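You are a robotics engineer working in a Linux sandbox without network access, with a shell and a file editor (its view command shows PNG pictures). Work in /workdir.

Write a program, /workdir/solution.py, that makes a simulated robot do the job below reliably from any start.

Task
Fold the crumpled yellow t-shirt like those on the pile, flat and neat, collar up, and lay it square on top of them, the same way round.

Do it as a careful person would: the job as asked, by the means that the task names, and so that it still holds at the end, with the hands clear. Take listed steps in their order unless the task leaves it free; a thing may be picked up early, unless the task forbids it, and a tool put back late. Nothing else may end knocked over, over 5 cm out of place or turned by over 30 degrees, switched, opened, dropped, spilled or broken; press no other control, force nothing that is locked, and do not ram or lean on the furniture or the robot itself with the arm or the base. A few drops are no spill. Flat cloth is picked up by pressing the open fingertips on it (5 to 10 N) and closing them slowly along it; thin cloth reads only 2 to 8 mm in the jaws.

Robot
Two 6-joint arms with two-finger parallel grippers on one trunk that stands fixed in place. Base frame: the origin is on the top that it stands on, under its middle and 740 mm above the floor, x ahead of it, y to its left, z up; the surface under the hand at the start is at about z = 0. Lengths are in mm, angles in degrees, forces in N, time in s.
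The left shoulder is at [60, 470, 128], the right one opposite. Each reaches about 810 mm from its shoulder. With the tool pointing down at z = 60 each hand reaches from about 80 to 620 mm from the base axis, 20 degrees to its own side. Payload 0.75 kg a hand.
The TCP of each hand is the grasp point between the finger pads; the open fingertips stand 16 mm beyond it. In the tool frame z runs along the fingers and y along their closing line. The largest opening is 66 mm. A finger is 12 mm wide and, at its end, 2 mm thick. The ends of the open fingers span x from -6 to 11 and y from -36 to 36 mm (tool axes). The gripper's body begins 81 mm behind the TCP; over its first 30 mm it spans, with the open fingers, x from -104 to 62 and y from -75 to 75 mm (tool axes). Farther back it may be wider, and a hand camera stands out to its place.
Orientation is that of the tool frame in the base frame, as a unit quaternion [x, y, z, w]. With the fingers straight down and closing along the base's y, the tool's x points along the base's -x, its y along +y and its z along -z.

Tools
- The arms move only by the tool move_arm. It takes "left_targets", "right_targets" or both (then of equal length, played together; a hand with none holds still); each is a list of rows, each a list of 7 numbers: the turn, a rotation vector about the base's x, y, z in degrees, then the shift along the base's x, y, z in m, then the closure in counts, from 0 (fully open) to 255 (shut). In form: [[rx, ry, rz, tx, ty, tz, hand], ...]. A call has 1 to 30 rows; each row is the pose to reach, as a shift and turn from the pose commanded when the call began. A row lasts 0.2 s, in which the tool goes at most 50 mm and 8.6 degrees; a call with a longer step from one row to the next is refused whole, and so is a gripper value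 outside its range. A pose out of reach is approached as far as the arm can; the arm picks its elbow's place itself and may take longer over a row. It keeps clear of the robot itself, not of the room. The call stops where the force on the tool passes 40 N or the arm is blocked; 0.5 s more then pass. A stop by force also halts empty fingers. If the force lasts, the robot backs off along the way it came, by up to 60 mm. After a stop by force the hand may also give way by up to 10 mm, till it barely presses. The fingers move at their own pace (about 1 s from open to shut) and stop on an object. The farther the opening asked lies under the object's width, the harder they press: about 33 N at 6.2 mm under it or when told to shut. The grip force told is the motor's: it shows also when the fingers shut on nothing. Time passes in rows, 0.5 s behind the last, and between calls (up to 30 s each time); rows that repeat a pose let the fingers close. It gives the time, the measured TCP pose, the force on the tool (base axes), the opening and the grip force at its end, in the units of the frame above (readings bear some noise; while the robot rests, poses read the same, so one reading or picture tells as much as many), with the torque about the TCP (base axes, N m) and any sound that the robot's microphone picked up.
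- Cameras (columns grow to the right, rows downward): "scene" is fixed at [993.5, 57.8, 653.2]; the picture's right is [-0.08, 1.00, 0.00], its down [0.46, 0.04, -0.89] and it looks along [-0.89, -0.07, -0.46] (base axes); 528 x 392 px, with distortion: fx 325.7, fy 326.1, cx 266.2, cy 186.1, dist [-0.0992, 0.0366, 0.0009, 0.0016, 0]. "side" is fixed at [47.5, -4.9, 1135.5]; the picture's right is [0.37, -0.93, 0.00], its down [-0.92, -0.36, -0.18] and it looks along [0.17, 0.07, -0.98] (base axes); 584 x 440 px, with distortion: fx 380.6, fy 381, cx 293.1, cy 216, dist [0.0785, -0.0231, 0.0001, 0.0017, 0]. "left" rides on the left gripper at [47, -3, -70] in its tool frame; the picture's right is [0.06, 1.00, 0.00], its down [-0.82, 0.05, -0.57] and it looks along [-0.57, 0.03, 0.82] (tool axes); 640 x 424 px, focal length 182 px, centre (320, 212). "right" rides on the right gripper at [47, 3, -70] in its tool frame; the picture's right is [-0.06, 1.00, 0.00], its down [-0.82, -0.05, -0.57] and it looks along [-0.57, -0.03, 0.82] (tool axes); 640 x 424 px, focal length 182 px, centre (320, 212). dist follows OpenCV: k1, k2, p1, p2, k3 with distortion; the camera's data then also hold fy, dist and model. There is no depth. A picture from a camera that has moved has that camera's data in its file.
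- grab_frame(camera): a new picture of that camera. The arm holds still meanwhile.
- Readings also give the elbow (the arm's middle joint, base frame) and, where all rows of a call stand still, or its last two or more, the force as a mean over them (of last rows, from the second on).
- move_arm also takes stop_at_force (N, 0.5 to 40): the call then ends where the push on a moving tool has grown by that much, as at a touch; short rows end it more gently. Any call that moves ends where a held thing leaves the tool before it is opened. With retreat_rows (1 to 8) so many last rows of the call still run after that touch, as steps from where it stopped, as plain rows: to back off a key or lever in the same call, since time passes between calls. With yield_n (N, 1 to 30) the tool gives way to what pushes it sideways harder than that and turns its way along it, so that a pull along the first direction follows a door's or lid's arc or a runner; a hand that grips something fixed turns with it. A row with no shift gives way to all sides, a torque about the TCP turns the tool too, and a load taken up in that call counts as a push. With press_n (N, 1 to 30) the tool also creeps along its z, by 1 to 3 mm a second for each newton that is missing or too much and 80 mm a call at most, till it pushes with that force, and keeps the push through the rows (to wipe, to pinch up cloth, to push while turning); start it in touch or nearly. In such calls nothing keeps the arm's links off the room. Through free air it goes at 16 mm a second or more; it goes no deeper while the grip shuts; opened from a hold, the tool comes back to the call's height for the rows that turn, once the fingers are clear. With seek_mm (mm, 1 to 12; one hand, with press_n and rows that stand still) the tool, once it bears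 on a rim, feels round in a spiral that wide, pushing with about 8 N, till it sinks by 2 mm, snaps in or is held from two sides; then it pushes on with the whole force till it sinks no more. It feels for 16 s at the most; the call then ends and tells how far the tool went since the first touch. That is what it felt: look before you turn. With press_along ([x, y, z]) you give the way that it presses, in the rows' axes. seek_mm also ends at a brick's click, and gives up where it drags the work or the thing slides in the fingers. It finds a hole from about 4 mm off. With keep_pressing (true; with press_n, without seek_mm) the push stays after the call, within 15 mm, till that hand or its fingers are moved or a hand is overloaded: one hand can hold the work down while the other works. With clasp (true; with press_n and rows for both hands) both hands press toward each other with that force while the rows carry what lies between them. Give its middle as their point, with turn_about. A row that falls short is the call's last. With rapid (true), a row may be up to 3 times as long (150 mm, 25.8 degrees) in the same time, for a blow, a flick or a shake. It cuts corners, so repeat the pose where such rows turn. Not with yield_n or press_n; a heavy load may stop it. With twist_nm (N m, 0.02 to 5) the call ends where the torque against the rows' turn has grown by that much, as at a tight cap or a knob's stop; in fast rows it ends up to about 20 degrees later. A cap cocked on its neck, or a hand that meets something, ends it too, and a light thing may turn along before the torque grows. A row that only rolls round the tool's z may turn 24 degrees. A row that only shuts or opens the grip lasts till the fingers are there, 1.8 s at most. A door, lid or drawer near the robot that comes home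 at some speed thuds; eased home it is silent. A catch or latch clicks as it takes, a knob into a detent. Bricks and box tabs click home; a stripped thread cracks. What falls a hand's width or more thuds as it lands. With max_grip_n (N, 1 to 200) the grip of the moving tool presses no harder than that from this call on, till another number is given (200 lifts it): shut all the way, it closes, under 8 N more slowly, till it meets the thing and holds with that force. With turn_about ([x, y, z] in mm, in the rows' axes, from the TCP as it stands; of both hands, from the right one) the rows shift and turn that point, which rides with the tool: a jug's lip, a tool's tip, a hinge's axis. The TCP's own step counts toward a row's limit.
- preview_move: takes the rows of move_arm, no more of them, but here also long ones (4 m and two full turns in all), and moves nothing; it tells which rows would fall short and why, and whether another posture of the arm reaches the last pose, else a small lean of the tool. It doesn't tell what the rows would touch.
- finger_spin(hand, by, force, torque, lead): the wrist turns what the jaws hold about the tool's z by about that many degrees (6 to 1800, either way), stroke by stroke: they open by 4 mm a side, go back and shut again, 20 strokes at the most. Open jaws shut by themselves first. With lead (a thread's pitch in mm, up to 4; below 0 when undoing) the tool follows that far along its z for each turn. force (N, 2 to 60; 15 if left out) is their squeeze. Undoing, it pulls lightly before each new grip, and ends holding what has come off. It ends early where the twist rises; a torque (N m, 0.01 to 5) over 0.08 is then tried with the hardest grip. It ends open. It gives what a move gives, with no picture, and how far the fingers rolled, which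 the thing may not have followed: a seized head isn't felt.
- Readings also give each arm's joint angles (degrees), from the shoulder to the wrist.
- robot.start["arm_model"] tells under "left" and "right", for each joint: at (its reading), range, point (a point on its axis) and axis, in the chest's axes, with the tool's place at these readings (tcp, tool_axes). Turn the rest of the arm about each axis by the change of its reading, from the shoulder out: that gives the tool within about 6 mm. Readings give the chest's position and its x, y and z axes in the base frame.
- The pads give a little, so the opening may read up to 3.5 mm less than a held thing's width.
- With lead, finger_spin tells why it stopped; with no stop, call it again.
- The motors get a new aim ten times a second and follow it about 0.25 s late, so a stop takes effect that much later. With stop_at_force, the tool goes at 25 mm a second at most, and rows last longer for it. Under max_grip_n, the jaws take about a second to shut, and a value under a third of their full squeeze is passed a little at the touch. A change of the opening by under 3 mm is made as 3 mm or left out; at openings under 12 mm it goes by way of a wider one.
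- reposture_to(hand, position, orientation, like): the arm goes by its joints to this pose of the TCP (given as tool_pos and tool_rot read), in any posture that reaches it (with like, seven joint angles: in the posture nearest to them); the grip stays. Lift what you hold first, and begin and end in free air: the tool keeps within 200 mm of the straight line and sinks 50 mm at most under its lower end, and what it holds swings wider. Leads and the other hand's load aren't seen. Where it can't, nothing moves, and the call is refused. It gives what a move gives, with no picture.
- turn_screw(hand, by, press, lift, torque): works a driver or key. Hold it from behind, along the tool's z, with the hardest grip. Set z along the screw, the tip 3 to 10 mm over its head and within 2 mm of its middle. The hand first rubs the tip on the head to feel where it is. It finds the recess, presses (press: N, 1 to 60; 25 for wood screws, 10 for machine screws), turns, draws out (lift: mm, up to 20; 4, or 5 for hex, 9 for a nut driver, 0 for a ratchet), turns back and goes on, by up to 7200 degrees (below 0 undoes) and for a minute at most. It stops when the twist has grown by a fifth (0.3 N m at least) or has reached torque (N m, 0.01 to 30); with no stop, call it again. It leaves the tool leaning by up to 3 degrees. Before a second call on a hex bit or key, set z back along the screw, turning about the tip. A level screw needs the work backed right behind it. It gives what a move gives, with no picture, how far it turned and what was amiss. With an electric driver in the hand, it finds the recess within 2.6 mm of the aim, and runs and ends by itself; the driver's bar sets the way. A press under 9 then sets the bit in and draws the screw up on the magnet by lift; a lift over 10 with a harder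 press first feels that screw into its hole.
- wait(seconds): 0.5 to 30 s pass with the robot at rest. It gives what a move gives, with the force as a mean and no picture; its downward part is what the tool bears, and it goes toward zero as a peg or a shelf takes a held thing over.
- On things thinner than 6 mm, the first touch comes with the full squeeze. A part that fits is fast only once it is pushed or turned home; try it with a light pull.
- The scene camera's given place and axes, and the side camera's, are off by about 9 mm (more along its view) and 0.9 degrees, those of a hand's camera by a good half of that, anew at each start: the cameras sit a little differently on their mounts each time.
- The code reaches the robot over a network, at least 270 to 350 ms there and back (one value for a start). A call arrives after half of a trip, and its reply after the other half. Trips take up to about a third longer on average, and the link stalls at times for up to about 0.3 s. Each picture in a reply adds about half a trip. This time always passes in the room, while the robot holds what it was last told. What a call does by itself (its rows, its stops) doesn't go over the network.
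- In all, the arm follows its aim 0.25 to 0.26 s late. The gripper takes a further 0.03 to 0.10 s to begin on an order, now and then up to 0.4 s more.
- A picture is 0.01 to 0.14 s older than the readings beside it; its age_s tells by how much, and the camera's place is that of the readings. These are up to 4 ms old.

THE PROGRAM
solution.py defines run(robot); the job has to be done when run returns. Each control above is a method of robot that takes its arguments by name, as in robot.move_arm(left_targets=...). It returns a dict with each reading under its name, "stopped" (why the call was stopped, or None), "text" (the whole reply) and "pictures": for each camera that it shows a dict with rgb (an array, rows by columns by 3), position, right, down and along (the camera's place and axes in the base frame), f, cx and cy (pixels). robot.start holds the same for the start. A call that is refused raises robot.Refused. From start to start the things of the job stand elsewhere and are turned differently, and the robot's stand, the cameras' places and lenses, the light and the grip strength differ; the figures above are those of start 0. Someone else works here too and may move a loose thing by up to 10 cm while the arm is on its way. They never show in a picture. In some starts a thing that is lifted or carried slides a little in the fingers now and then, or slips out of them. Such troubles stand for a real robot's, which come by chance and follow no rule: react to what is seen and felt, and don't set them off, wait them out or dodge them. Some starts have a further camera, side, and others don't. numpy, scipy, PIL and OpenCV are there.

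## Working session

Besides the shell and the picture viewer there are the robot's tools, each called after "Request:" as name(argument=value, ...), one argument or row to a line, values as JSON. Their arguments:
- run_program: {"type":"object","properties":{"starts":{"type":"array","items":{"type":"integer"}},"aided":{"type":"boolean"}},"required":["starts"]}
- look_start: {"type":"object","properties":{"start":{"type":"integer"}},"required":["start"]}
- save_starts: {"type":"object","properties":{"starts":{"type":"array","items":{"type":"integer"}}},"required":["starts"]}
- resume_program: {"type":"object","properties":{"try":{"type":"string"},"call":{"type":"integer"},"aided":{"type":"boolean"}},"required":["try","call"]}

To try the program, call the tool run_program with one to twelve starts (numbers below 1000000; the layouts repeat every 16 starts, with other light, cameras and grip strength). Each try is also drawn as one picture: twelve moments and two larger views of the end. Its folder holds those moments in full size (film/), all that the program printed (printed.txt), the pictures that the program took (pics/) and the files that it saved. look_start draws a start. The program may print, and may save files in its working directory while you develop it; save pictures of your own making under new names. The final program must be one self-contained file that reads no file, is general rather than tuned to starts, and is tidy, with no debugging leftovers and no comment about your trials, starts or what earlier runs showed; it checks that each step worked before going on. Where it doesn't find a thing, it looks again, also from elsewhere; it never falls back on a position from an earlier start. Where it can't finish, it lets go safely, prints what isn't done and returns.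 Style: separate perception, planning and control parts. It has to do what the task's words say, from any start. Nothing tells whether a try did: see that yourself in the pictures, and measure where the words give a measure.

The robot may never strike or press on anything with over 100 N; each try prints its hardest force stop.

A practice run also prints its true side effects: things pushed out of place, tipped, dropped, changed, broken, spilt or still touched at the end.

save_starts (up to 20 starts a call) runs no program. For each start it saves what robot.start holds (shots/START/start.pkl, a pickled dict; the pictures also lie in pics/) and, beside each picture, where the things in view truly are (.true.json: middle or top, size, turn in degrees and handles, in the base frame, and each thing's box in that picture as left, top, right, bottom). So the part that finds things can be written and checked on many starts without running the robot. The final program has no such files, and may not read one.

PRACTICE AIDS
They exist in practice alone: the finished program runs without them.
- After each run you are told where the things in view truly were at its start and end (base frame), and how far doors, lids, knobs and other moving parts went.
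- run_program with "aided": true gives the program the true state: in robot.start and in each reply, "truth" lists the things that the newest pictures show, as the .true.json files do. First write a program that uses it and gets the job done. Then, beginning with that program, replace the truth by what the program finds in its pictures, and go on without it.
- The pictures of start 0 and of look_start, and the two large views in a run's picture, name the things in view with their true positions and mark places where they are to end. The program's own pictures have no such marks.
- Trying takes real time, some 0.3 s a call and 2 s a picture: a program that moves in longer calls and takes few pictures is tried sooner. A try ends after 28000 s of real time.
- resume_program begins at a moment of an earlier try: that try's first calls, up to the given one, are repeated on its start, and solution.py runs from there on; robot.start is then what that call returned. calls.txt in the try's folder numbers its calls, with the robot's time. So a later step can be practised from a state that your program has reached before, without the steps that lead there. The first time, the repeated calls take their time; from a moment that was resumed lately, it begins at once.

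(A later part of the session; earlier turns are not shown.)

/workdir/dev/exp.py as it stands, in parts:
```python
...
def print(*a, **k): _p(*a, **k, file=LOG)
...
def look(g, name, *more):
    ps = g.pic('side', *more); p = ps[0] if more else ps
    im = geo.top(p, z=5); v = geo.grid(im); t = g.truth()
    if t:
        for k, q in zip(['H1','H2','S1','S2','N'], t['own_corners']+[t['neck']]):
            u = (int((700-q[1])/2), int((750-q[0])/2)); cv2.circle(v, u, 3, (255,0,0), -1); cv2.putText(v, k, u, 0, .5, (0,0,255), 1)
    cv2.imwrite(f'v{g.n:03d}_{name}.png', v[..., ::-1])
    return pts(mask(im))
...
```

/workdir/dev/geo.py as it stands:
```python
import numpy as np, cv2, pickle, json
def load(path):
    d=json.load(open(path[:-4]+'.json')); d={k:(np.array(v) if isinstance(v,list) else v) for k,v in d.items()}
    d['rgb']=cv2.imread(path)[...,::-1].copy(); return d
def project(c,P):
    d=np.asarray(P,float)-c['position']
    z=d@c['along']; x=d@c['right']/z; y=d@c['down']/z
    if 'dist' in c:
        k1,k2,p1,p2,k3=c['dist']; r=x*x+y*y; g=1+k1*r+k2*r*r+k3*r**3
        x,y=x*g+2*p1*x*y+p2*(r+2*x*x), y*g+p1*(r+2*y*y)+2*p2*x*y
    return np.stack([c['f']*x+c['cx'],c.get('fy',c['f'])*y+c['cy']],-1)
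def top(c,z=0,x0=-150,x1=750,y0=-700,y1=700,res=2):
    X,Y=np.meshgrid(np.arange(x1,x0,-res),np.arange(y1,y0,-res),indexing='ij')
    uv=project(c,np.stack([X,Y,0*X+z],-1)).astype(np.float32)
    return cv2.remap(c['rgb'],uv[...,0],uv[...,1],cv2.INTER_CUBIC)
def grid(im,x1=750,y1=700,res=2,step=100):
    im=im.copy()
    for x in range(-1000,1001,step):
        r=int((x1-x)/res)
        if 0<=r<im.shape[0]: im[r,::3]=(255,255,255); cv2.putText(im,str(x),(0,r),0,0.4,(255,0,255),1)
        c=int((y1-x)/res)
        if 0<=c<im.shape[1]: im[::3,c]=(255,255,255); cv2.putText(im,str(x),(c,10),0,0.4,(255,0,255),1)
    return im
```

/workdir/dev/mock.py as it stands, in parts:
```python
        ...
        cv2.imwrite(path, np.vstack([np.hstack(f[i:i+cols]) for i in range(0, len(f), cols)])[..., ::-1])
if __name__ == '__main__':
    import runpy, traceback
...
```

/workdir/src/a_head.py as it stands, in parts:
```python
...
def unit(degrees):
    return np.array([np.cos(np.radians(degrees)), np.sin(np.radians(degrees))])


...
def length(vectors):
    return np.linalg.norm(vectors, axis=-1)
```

View /workdir/view/a.png

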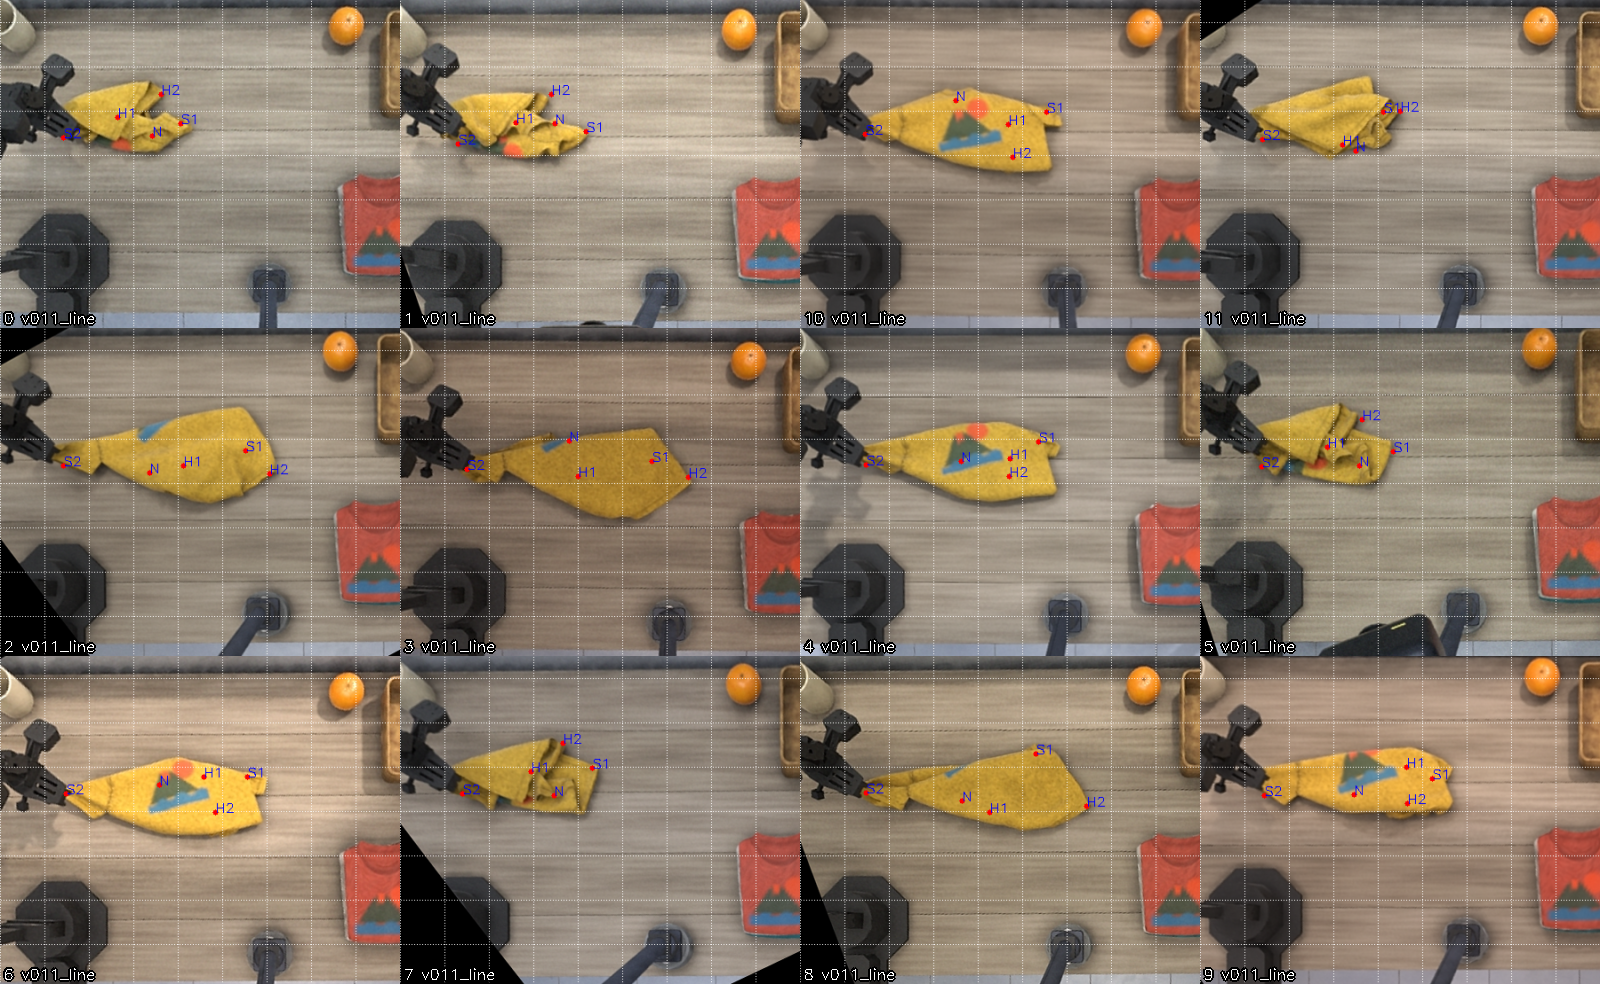

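View /workdir/view/b.png

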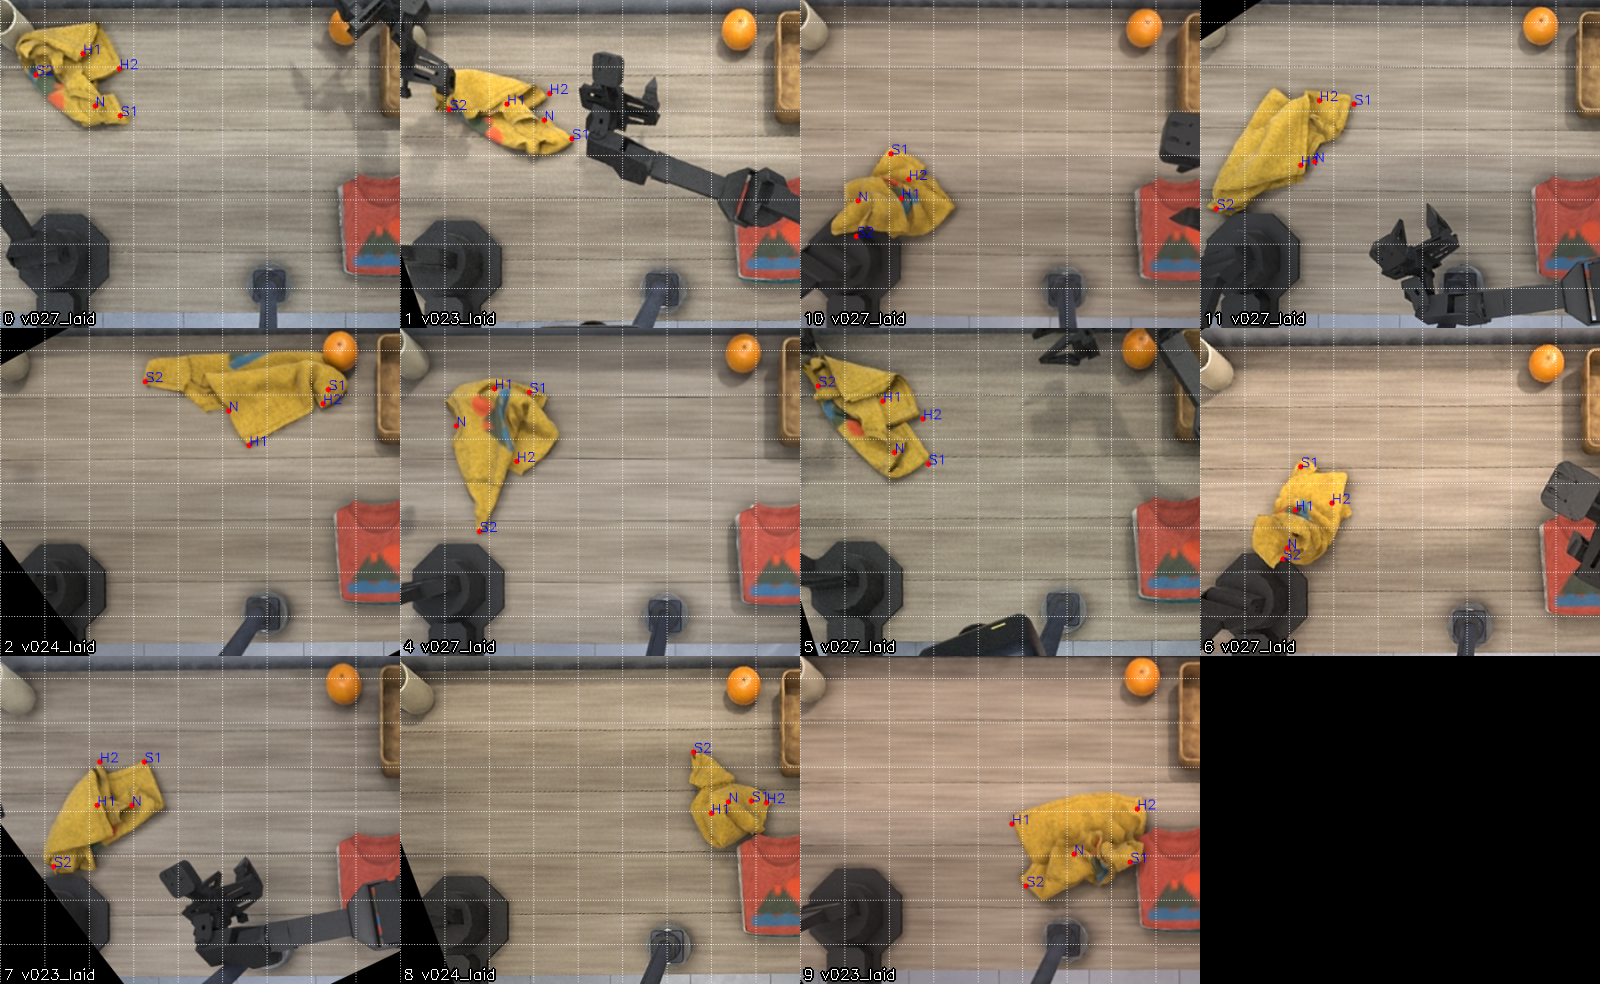

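```bash
cd /workdir; cat > dev/oct.py <<'E'
import sys; sys.path.insert(0,'/workdir/dev')
import geo, cv2, numpy as np, pickle
ims=[]
for s in [0,1,2,3,5,7,8,11]:
    c=geo.load(f'runs/006_start{s}/pics/002_side.png')
    row=[geo.top(c,0,-100,220,y-160,y+160,1.6) for y in (470,0,-470)]
    ims.append(np.hstack(row)); cv2.putText(ims[-1],str(c['position'].round()),(5,12),0,.45,(255,0,0),1)
cv2.imwrite('view/a.png',np.vstack([np.hstack(ims[i:i+2]) for i in range(0,8,2)])[...,::-1])
E
python3 dev/oct.py
```

```text
(no output)
```

View /workdir/view/a.png

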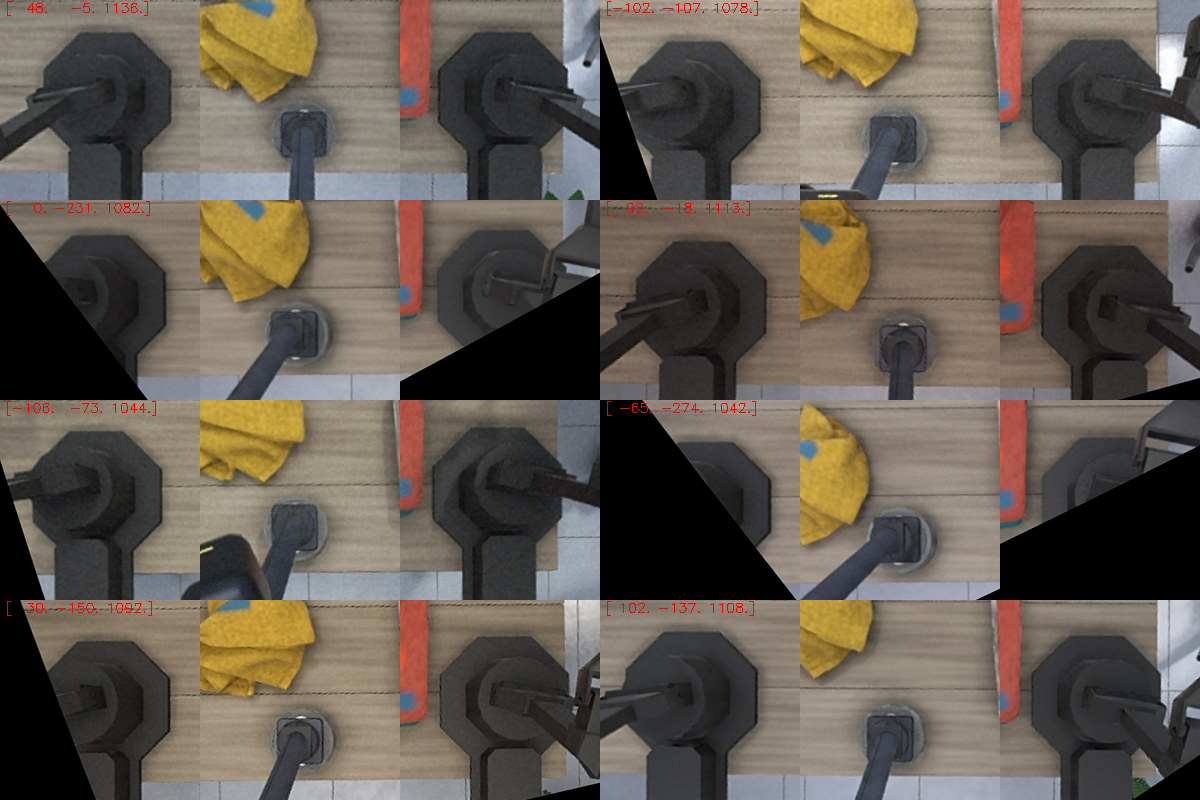

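```bash
cd /workdir; cat > src/b_see.py <<'E'


# ======================================================================================
# Perception: the table as seen from above
# ======================================================================================

CELL = 2.0
GRID_ORIGIN, GRID_SHAPE = np.array([-100.0, -620.0]), (380, 650)
GRID = GRID_ORIGIN + CELL * np.stack(np.indices(GRID_SHAPE), axis=-1)
BASE_PLATES, PLATE_RADIUS = np.array([[60.0, 470], [60.0, -470]]), 103.0


def disc(radius):
    cells = int(round(radius / CELL))
    return (np.hypot(*np.ogrid[-cells:cells + 1, -cells:cells + 1]) <= cells + 0.3).astype(np.uint8)


def grown(mask, radius):
    return cv2.dilate(mask.astype(np.uint8), disc(radius)) > 0


def shrunk(mask, radius):
    return cv2.erode(mask.astype(np.uint8), disc(radius)) > 0


def largest(mask):
    labels, count = ndimage.label(mask)
    return labels == 1 + np.argmax(np.bincount(labels.ravel(), minlength=2)[1:])


def filled(polygon):
    """Mask of the cells inside a polygon."""
    mask = np.zeros(GRID_SHAPE, np.uint8)
    cells = (np.asarray(polygon)[:, :2] - GRID_ORIGIN) / CELL
    cv2.fillPoly(mask, [np.round(16 * cells[:, ::-1]).astype(np.int32)], 1, shift=4)
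    return mask > 0


def hull(points):
    return cv2.convexHull(np.asarray(points, np.float32))[:, 0].astype(float)


def sample(image, points):
    """Values of a top view at points of the table."""
    cells = (np.asarray(points)[..., :2] - GRID_ORIGIN) / CELL
    return ndimage.map_coordinates(image, np.moveaxis(cells, -1, 0), output=float, order=1, mode="nearest")


def outline(mask):
    """Evenly spaced points round a mask, counter-clockwise."""
    contours, _ = cv2.findContours(mask.astype(np.uint8), cv2.RETR_EXTERNAL, cv2.CHAIN_APPROX_NONE)
    points = GRID_ORIGIN + CELL * max(contours, key=len)[:, 0, ::-1]
    return resampled(ndimage.gaussian_filter1d(points, 1.0, axis=0, mode="wrap"), CELL)


def resampled(polygon, spacing):
    closed = np.r_[polygon, polygon[:1]]
    along = np.r_[0, np.cumsum(length(np.diff(closed, axis=0)))]
    places = np.arange(0, along[-1], spacing)
    return np.c_[np.interp(places, along, closed[:, 0]), np.interp(places, along, closed[:, 1])]


class Camera:
    """A fixed camera, with a correction (turn, shift) of its stated mounting."""

    def __init__(self, picture):
        self.data = picture
        self.correction = np.zeros(6)

    def position(self):
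        return np.asarray(self.data["position"]) + self.correction[3:]

    def project(self, points, correction=None):
        data = self.data
        correction = self.correction if correction is None else correction
        axes = Rotation.from_rotvec(correction[:3], degrees=True).apply([data["right"], data["down"], data["along"]])
        seen = (points - np.asarray(data["position"]) - correction[3:]) @ axes.T
        x, y = np.moveaxis(seen[..., :2] / np.maximum(seen[..., 2:], 1.0), -1, 0)
        k1, k2, p1, p2, k3 = data.get("dist", np.zeros(5))
        r2 = np.minimum(x * x + y * y, 1.5)
        gain = 1 + r2 * (k1 + r2 * (k2 + r2 * k3))
        return np.stack([data["cx"] + data["f"] * (x * gain + 2 * p1 * x * y + p2 * (r2 + 2 * x * x)),
                         data["cy"] + data.get("fy", data["f"]) * (y * gain + p1 * (r2 + 2 * y * y) + 2 * p2 * x * y)],
                        axis=-1)

    def top_view(self, rgb, height):
        """The picture laid out on a level plane; black where the camera does not look."""
        pixels = self.project(np.dstack([GRID, np.full(GRID_SHAPE, height)])).astype(np.float32)
        return cv2.remap(rgb, pixels[..., 0], pixels[..., 1], cv2.INTER_LINEAR).astype(np.float32)

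    def calibrate(self, rgb):
        """Corrects the mounting until the arms' octagonal base plates appear where they are."""
        for reach, step in ((40, 2.0), (5, 0.5)):
            brightness = self.top_view(rgb, 4.0).mean(axis=2)
            shifts = [plate_shift(brightness, centre, reach, step) for centre in BASE_PLATES]
            marks = np.array([[*centre + (50, -50 * np.sign(centre[1])), 4.0] for centre in BASE_PLATES])
            found = [index for index, shift in enumerate(shifts) if shift is not None]
            if not found:
                return
            pixels = self.project(np.array([marks[index] + (*shifts[index], 0) for index in found]))
            self.correction = least_squares(
                lambda trial: np.r_[3 * (self.project(marks[found], trial) - pixels).ravel(),
                                    trial / (0.55, 0.55, 0.55, 5, 5, 9)], self.correction).x


def plate_shift(brightness, centre, reach, step):
    """How far from its place a dark base plate appears, or None if too little of it shows."""
    sides = np.array([unit(-np.sign(centre[1]) * angle) for angle in (0, 45, 90, 125 + 10)])
    normals = np.repeat(sides, 12, axis=0)
    offsets = np.tile(np.linspace(-33, 33, 12), len(sides))[:, None]
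    edge = centre + PLATE_RADIUS * normals + offsets * (normals[:, ::-1] * (1, -1))
    span = np.arange(-reach, reach + step, step)
    shifts = np.stack(np.meshgrid(span, span), axis=-1).reshape(-1, 1, 2)
    outer, inner = (sample(brightness, edge + shifts + gap * normals) for gap in (2.5, -2.5))
    contrast = np.clip((outer - inner) / (outer + inner + 1), -0.1, 0.6) * (inner > 12)
    best = np.argmax(contrast.sum(axis=1))
    clear_sides = (contrast[best].reshape(len(sides), -1) > 0.1).sum(axis=1) >= 4
    return shifts[best, 0] if clear_sides.sum() >= 2 else None


class TopView:
    """Colours of a top view, measured against the table's so that the light does not matter."""

    def __init__(self, camera, rgb, height):
        self.rgb = camera.top_view(rgb, height)
        self.seen = shrunk(self.rgb.sum(axis=2) > 0, 4)
        logs = np.log(cv2.GaussianBlur(self.rgb, (0, 0), 0.7) + 4)
        features = np.dstack([logs[..., 0] - logs[..., 1], logs[..., 2] - logs[..., 1], logs[..., 1]])
        table = self.seen & filled([(180, -140), (610, -140), (610, 520), (180, 520)])
        table &= features[..., 1] > np.percentile(features[table][:, 1], 75) - 0.3
        red, blue, light = np.moveaxis(features - np.median(features[table], axis=0), -1, 0)
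        self.light = light
        seed = self.seen & (blue < -0.5) & (red < -0.26 * blue) & (red > -0.15)
        self.yellow = self.seen & grown(shrunk(seed, 2), 6) & (blue < -0.33) & (red < 0.06 - 0.3 * blue)
        self.red = self.seen & (red > 0.32) & (blue > -0.5 * red - 0.1)
        self.blue = self.seen & (red < -0.3) & (blue > 0.1)
        self.green = self.seen & (red < -0.08) & (blue < 0.02) & (light < -0.25)
        self.dark = self.seen & (light < -0.4) & (blue > 0.0) & (red < 0.1) & ~self.blue

    def shirt(self):
        """Mask of the yellow shirt with its print, or None."""
        yellow = self.yellow & largest(grown(self.yellow, 10))
        if yellow.sum() * CELL ** 2 < 3000:
            return None
        printed = (self.red | self.blue | self.green) & filled(hull(GRID[yellow]))
        return largest(ndimage.binary_fill_holes(shrunk(grown(yellow | printed, 2), 2)))
E
sed -i 's/125 + 10/135/' src/b_see.py
cat > dev/build.py <<'E'
import glob, sys
out = sys.argv[1] if len(sys.argv) > 1 else '/workdir/dev/lib.py'
open(out, 'w').write(''.join(open(f).read() for f in sorted(glob.glob('/workdir/src/[a-z]_*.py'))))
E
python3 dev/build.py
cat > dev/tcal.py <<'E'
import sys, glob, time; sys.path.insert(0,'/workdir/dev')
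import geo, json
from lib import *
import lib
np.set_printoptions(precision=1,suppress=True,linewidth=200)
out=[]
for f in sorted(glob.glob('shots/*/pics/000_side.png')):
    p=geo.load(f); cam=Camera(p); r=[]
    for k in range(2):
        v=TopView(cam,p['rgb'],58.)
        m=largest(ndimage.binary_fill_holes(v.red|((v.blue|v.green)&grown(v.red,30))))
        P=GRID[m]; lo,hi=np.percentile(P,1,axis=0),np.percentile(P,99,axis=0)
        t=cam.top_view(p['rgb'],35.); o=(t[...,0]>1.45*t[...,1])&(t[...,1]>1.5*t[...,2])&(length(GRID-(575,-170))<70); o=ndimage.binary_fill_holes(largest(o))
        r+=[*(lo+hi)/2-(135,-251),*(GRID[o].mean(0)-(575,-170))]
        t0=time.time()
        if k==0: cam.calibrate(p['rgb']); dt=time.time()-t0
    out.append(r); print(f.split('/')[1],np.array(r),cam.correction,round(dt,2))
out=np.array(out); print(np.median(out,0), 1.48*np.median(abs(out-np.median(out,0)),0))
E
python3 dev/tcal.py
```

```text
0 [ 2.  -2.   2.7 -3.4 -4.   1.   1.2  0.6] [ 0.2  0.3  0.  -1.5  0.9 15.4] 0.13
1 [-13.    8.  -18.7   9.6  -6.   -1.   -6.2   0.6] [-0.3 -0.3 -0.2  0.9 -1.4  6.1] 0.12
10 [-6.   6.   0.3  1.8 -4.  -1.   3.5 -0.7] [-0.3 -0.   0.5  0.1 -1.   0.9] 0.11
1000 [-19.    5.  -22.7   7.4  -4.    0.    0.6   0.1] [-0.1 -0.7 -0.3  2.5 -0.7  9.4] 0.09
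100009 [-7.   7.  -2.2  7.3 -4.  -1.   3.2 -0.5] [-0.3 -0.1 -0.1  0.2 -1.6  5.3] 0.09
11 [-2.   7.   5.7  4.6 -4.  -1.   2.9 -1.1] [-0.4  0.1  0.3 -0.6 -1.5  1.7] 0.12
110010 [ 3.   1.  12.2  0.7 -4.   1.   0.9  0. ] [-0.1  0.3 -0.  -1.   0.  -5.2] 0.1
12 [-2.   5.   5.1  5.8 -6.  -1.   1.7 -1.4] [-0.1  0.1 -0.3 -0.4 -0.7  0.7] 0.09
120011 [13.1  3.  24.6  4.1 -4.  -1.   3.5 -0.8] [-0.1  0.7 -0.2 -3.  -0.6 -0.8] 0.09
12345 [  3.    7.   -3.8  10.2  -6.   -1.  -15.7  -1. ] [-0.3  0.3 -0.4 -1.2 -1.4 -3.7] 0.08
13 [-11.   -9.   -3.2  -9.9  -6.   -1.    1.2  -1.1] [ 0.3 -0.3  0.1  1.4  0.9 -9.1] 0.11
130012 [ -2.   -9.    4.7 -14.   -5.    0.    0.1   0. ] [ 0.2  0.3  0.6 -1.5  1.6  2.5] 0.1
14 [ 0.  -1.   0.8 -0.3 -4.   1.  -2.9  2.4] [ 0.1  0.2  0.1 -1.2  0.7  5.1] 0.09
140013 [ -6.  -16.    1.1 -15.4  -4.    0.   -0.2  -0.2] [ 0.7 -0.1 -0.   0.5  2.5 -4.2] 0.09
15 [ 8.  13.  10.1 45.4 -6.   1.  -4.9 31.7] [-0.5  0.5 -0.5 -2.3 -2.7 -1.9] 0.11
150014 [-13.   -9.  -10.2 -10.5  -4.   -1.    1.   -1.1] [ 0.4 -0.3  0.2  1.2  1.9  4.6] 0.13
16 [-6.  12.   1.9 11.3 -4.   0.   2.2 -0.3] [-0.6  0.   0.1  0.1 -2.2 -2.2] 0.09
160015 [-12.   -2.  -10.5  -3.5  -4.5   1.    0.5  -0.1] [ 0.2 -0.3  0.   1.2  0.5  3.3] 0.08
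17 [  2.   15.   -0.4 -11.7   3.   21.    2.1  -5.8] [ 0.3 -0.   0.   0.2  1.3  2.6] 0.1
18 [-7.  11.  -7.8 11.6 -4.   0.   1.3  0. ] [-0.3 -0.2 -0.2  0.6 -1.4 11.6] 0.11
19 [ 4.  15.  11.8 17.2 -4.  -1.   3.1 -1. ] [-0.5  0.2 -0.4 -0.7 -1.5 -2.6] 0.08
2 [ 2.  -1.   7.8  2.5 -4.  -1.   1.1 -0.7] [ 0.1  0.3 -0.5 -1.5 -0.2  3.4] 0.08
20 [-8.   4.  -3.1  4.9 -5.   0.   1.2 -0.3] [-0.2 -0.1 -0.1  0.3 -1.1  2.3] 0.09
2001 [ 0.  -2.   5.5 -3.4 -6.  -0.7  0.6 -0.6] [ 0.1  0.3  0.2 -1.6 -0.3  5.4] 0.09
21 [ -6.    1.  -10.3   5.2  -6.   -1.   -6.3   0.4] [ 0.1 -0.1 -0.5  0.1 -0.3  3.6] 0.09
22 [-10.   16.   -5.8  14.7  -4.    1.    1.9  -0.5] [-0.7 -0.2  0.1  1.  -2.4 -0.4] 0.09
23 [-4.   3.  -3.5  4.9 -6.  -1.  -6.2 -0.3] [-0.2  0.  -0.1  0.1 -0.5 -3. ] 0.09
24 [ 3.   8.  10.4  9.2 -4.   0.   1.5 -0.7] [-0.4  0.2 -0.3 -0.8 -1.6 -6.9] 0.1
25 [-12.   -5.   -5.1  -6.3  -4.    1.    2.7  -0. ] [ 0.1 -0.3  0.3  1.5  0.9 -2. ] 0.12
26 [-15.   -5.   -9.8  -5.6  -4.    1.    2.5   0.3] [ 0.2 -0.5  0.1  2.   0.9 -2.5] 0.09
27 [ -8.    4.  -14.9   9.9  -5.    1.   -8.2   7.9] [-0.  -0.   0.1 -0.2  0.5  9.8] 0.12
28 [-12.   -2.   -2.1  -3.   -4.   -1.    0.2  -0.3] [ -0.2  -0.3   0.4   1.4  -1.2 -14.3] 0.1
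29 [-6.  -5.  -5.1 -2.5 -4.  -1.  -3.   2.7] [ 0.2 -0.1  0.1  0.2  0.8  1.1] 0.09
3 [-17.   -7.  -10.8  -8.7  -4.   -1.    2.   -0.1] [ 0.2 -0.5  0.4  2.1  1.  -2.8] 0.09
30 [ 1.   0.   2.9  1.2 -4.   0.   0.4  0.3] [ 0.   0.2 -0.1 -0.7 -0.4  8. ] 0.09
3002 [ 0.  -1.   5.   2.7 -5.   1.  -0.4  0.7] [ 0.1  0.  -0.4  0.  -0.1 -3.2] 0.09
31 [-2.   2.   1.2  1.1 -5.  -0.7  1.2 -1.1] [ 0.   0.2 -0.1 -1.  -0.3  8.8] 0.11
32 [  5.  -13.   10.4 -11.6  -4.    1.    1.5  -0.4] [ 0.6  0.3 -0.3 -1.7  2.3  6.2] 0.11
33 [-13.    4.   -8.6   6.   -5.    1.    1.2   0.1] [-0.1 -0.4 -0.3  1.7 -0.3 -2.6] 0.12
34 [-12.   -3.   -7.6   0.9  -4.   -1.    0.8  -1.4] [ 0.1 -0.4 -0.4  1.9  0.6 -4.7] 0.12
35 [-3.   4.   1.2  4.1 -4.9  0.   1.3  0.1] [-0.2  0.1  0.  -0.6 -0.8  4.4] 0.11
4 [-2.   1.   3.4  0.3 -4.   1.   2.5 -0.9] [-0.   0.1 -0.1 -0.5 -0.2  3.8] 0.11
4003 [-16.    2.  -13.3   1.3  -4.    0.    1.8  -0.3] [-0.1 -0.4  0.1  1.8 -0.3  2.5] 0.11
5 [ 5.   8.   9.7  8.6 -6.  -1.   0.7 -0.9] [-0.2  0.5 -0.4 -2.9 -1.4 10.6] 0.12
50004 [-18.   -1.  -13.1  -2.5  -6.   -1.    0.8   0.2] [ 0.  -0.4  0.1  1.6  0.5 -2.2] 0.12
6 [-20.   -7.  -21.5  -1.5  -3.   -1.   -2.2   4. ] [ 0.3 -0.8 -0.2  3.3  1.3  0. ] 0.11
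60005 [-8.   5.  -1.8  1.4 -4.9  0.   1.8 -1.1] [-0.2 -0.1  0.3  0.2 -0.7  0.2] 0.11
7 [-10.   -8.   -6.7  -5.8  -5.8  -1.    0.7   0.4] [ 0.4 -0.2 -0.3  0.8  1.5  1.4] 0.11
70006 [-3.  -1.   3.3 -1.1 -6.   0.  -1.7  0.3] [-0.   0.1  0.2 -0.4  0.1 -1.5] 0.12
777 [-11.    8.   -8.3   7.9  -5.    1.    0.3   0.2] [-0.3 -0.2  0.1  0.8 -1.   2.1] 0.12
8 [-7.  -4.9 -5.  -2.1 -4.   0.   1.9  0.1] [ 0.3 -0.1 -0.4  0.3  0.5  7.7] 0.13
80007 [ 1.   2.   6.4  0.8 -5.7  1.   0.3  0.1] [ 0.   0.3 -0.1 -1.5  0.1  4.5] 0.12
888 [-18.   -3.  -13.1  -2.2  -4.   -1.    1.6  -1.8] [ 0.  -0.5 -0.1  2.   0.2 -5.8] 0.11
9 [ 5.  -2.  16.6  0.1 -4.   1.   2.2  0.6] [  0.    0.3  -0.1  -0.6   1.  -12.1] 0.11
900008 [ 6.   4.  12.2  6.9 -4.   1.   1.6  0.1] [-0.1  0.4 -0.5 -1.6 -0.5  1.8] 0.11
999 [-14.    2.  -14.4   2.  -12.    0.  -12.4  -0.5] [-0.1 -0.1 -0.   0.3 -0.3 -0.2] 0.11
[-6.   1.5 -1.9  1.2 -4.   0.   1.1 -0.2] [ 8.9  5.9 10.1  6.8  0.   1.5  1.2  0.7]
```

```bash
cd /workdir; cat > dev/tmask.py <<'E'
import sys, glob, time; sys.path.insert(0,'/workdir/dev')
import geo, json, os
from lib import *
def flip(im): return np.ascontiguousarray(im[::-1, ::-1])
def px(p): return np.round((np.array(GRID_SHAPE)-1-(np.asarray(p)[...,:2]-GRID_ORIGIN)/CELL)[...,::-1]).astype(np.int32)
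if __name__=='__main__':
  ims=[]
  for f in sys.argv[1:]:
    d=os.path.dirname(f); p0=geo.load(sorted(glob.glob(d+'/*_side.png'))[min(1,len(glob.glob(d+'/*_side.png'))-1)]); cam=Camera(p0); cam.calibrate(p0['rgb'])
    v=TopView(cam,geo.load(f)['rgb'],5.); im=v.rgb.astype(np.uint8); m=v.shirt()
    im[v.red&m]=(255,0,0); im[v.blue&m]=(0,0,255); im[v.green&m]=(0,160,0)
    im=flip(im); cv2.polylines(im,[px(outline(m))],True,(255,0,255),1)
    c=px(GRID[m].mean(0)); im=np.pad(im,((200,200),(200,200),(0,0)))[c[1]+100:c[1]+300,c[0]+65:c[0]+335].copy(); cv2.putText(im,f.split('/')[1][-7:],(2,10),0,.4,(0,0,0)); ims.append(im)
  ims+=[0*ims[0]]*(-len(ims)%6)
  cv2.imwrite('view/a.png',np.vstack([np.hstack(ims[i:i+6]) for i in range(0,len(ims),6)])[...,::-1])
E
python3 dev/tmask.py $(for d in runs/006*; do ls $d/pics/*_side.png | sed -n '2p;4p;$p'; done)
```

```text
(no output)
```

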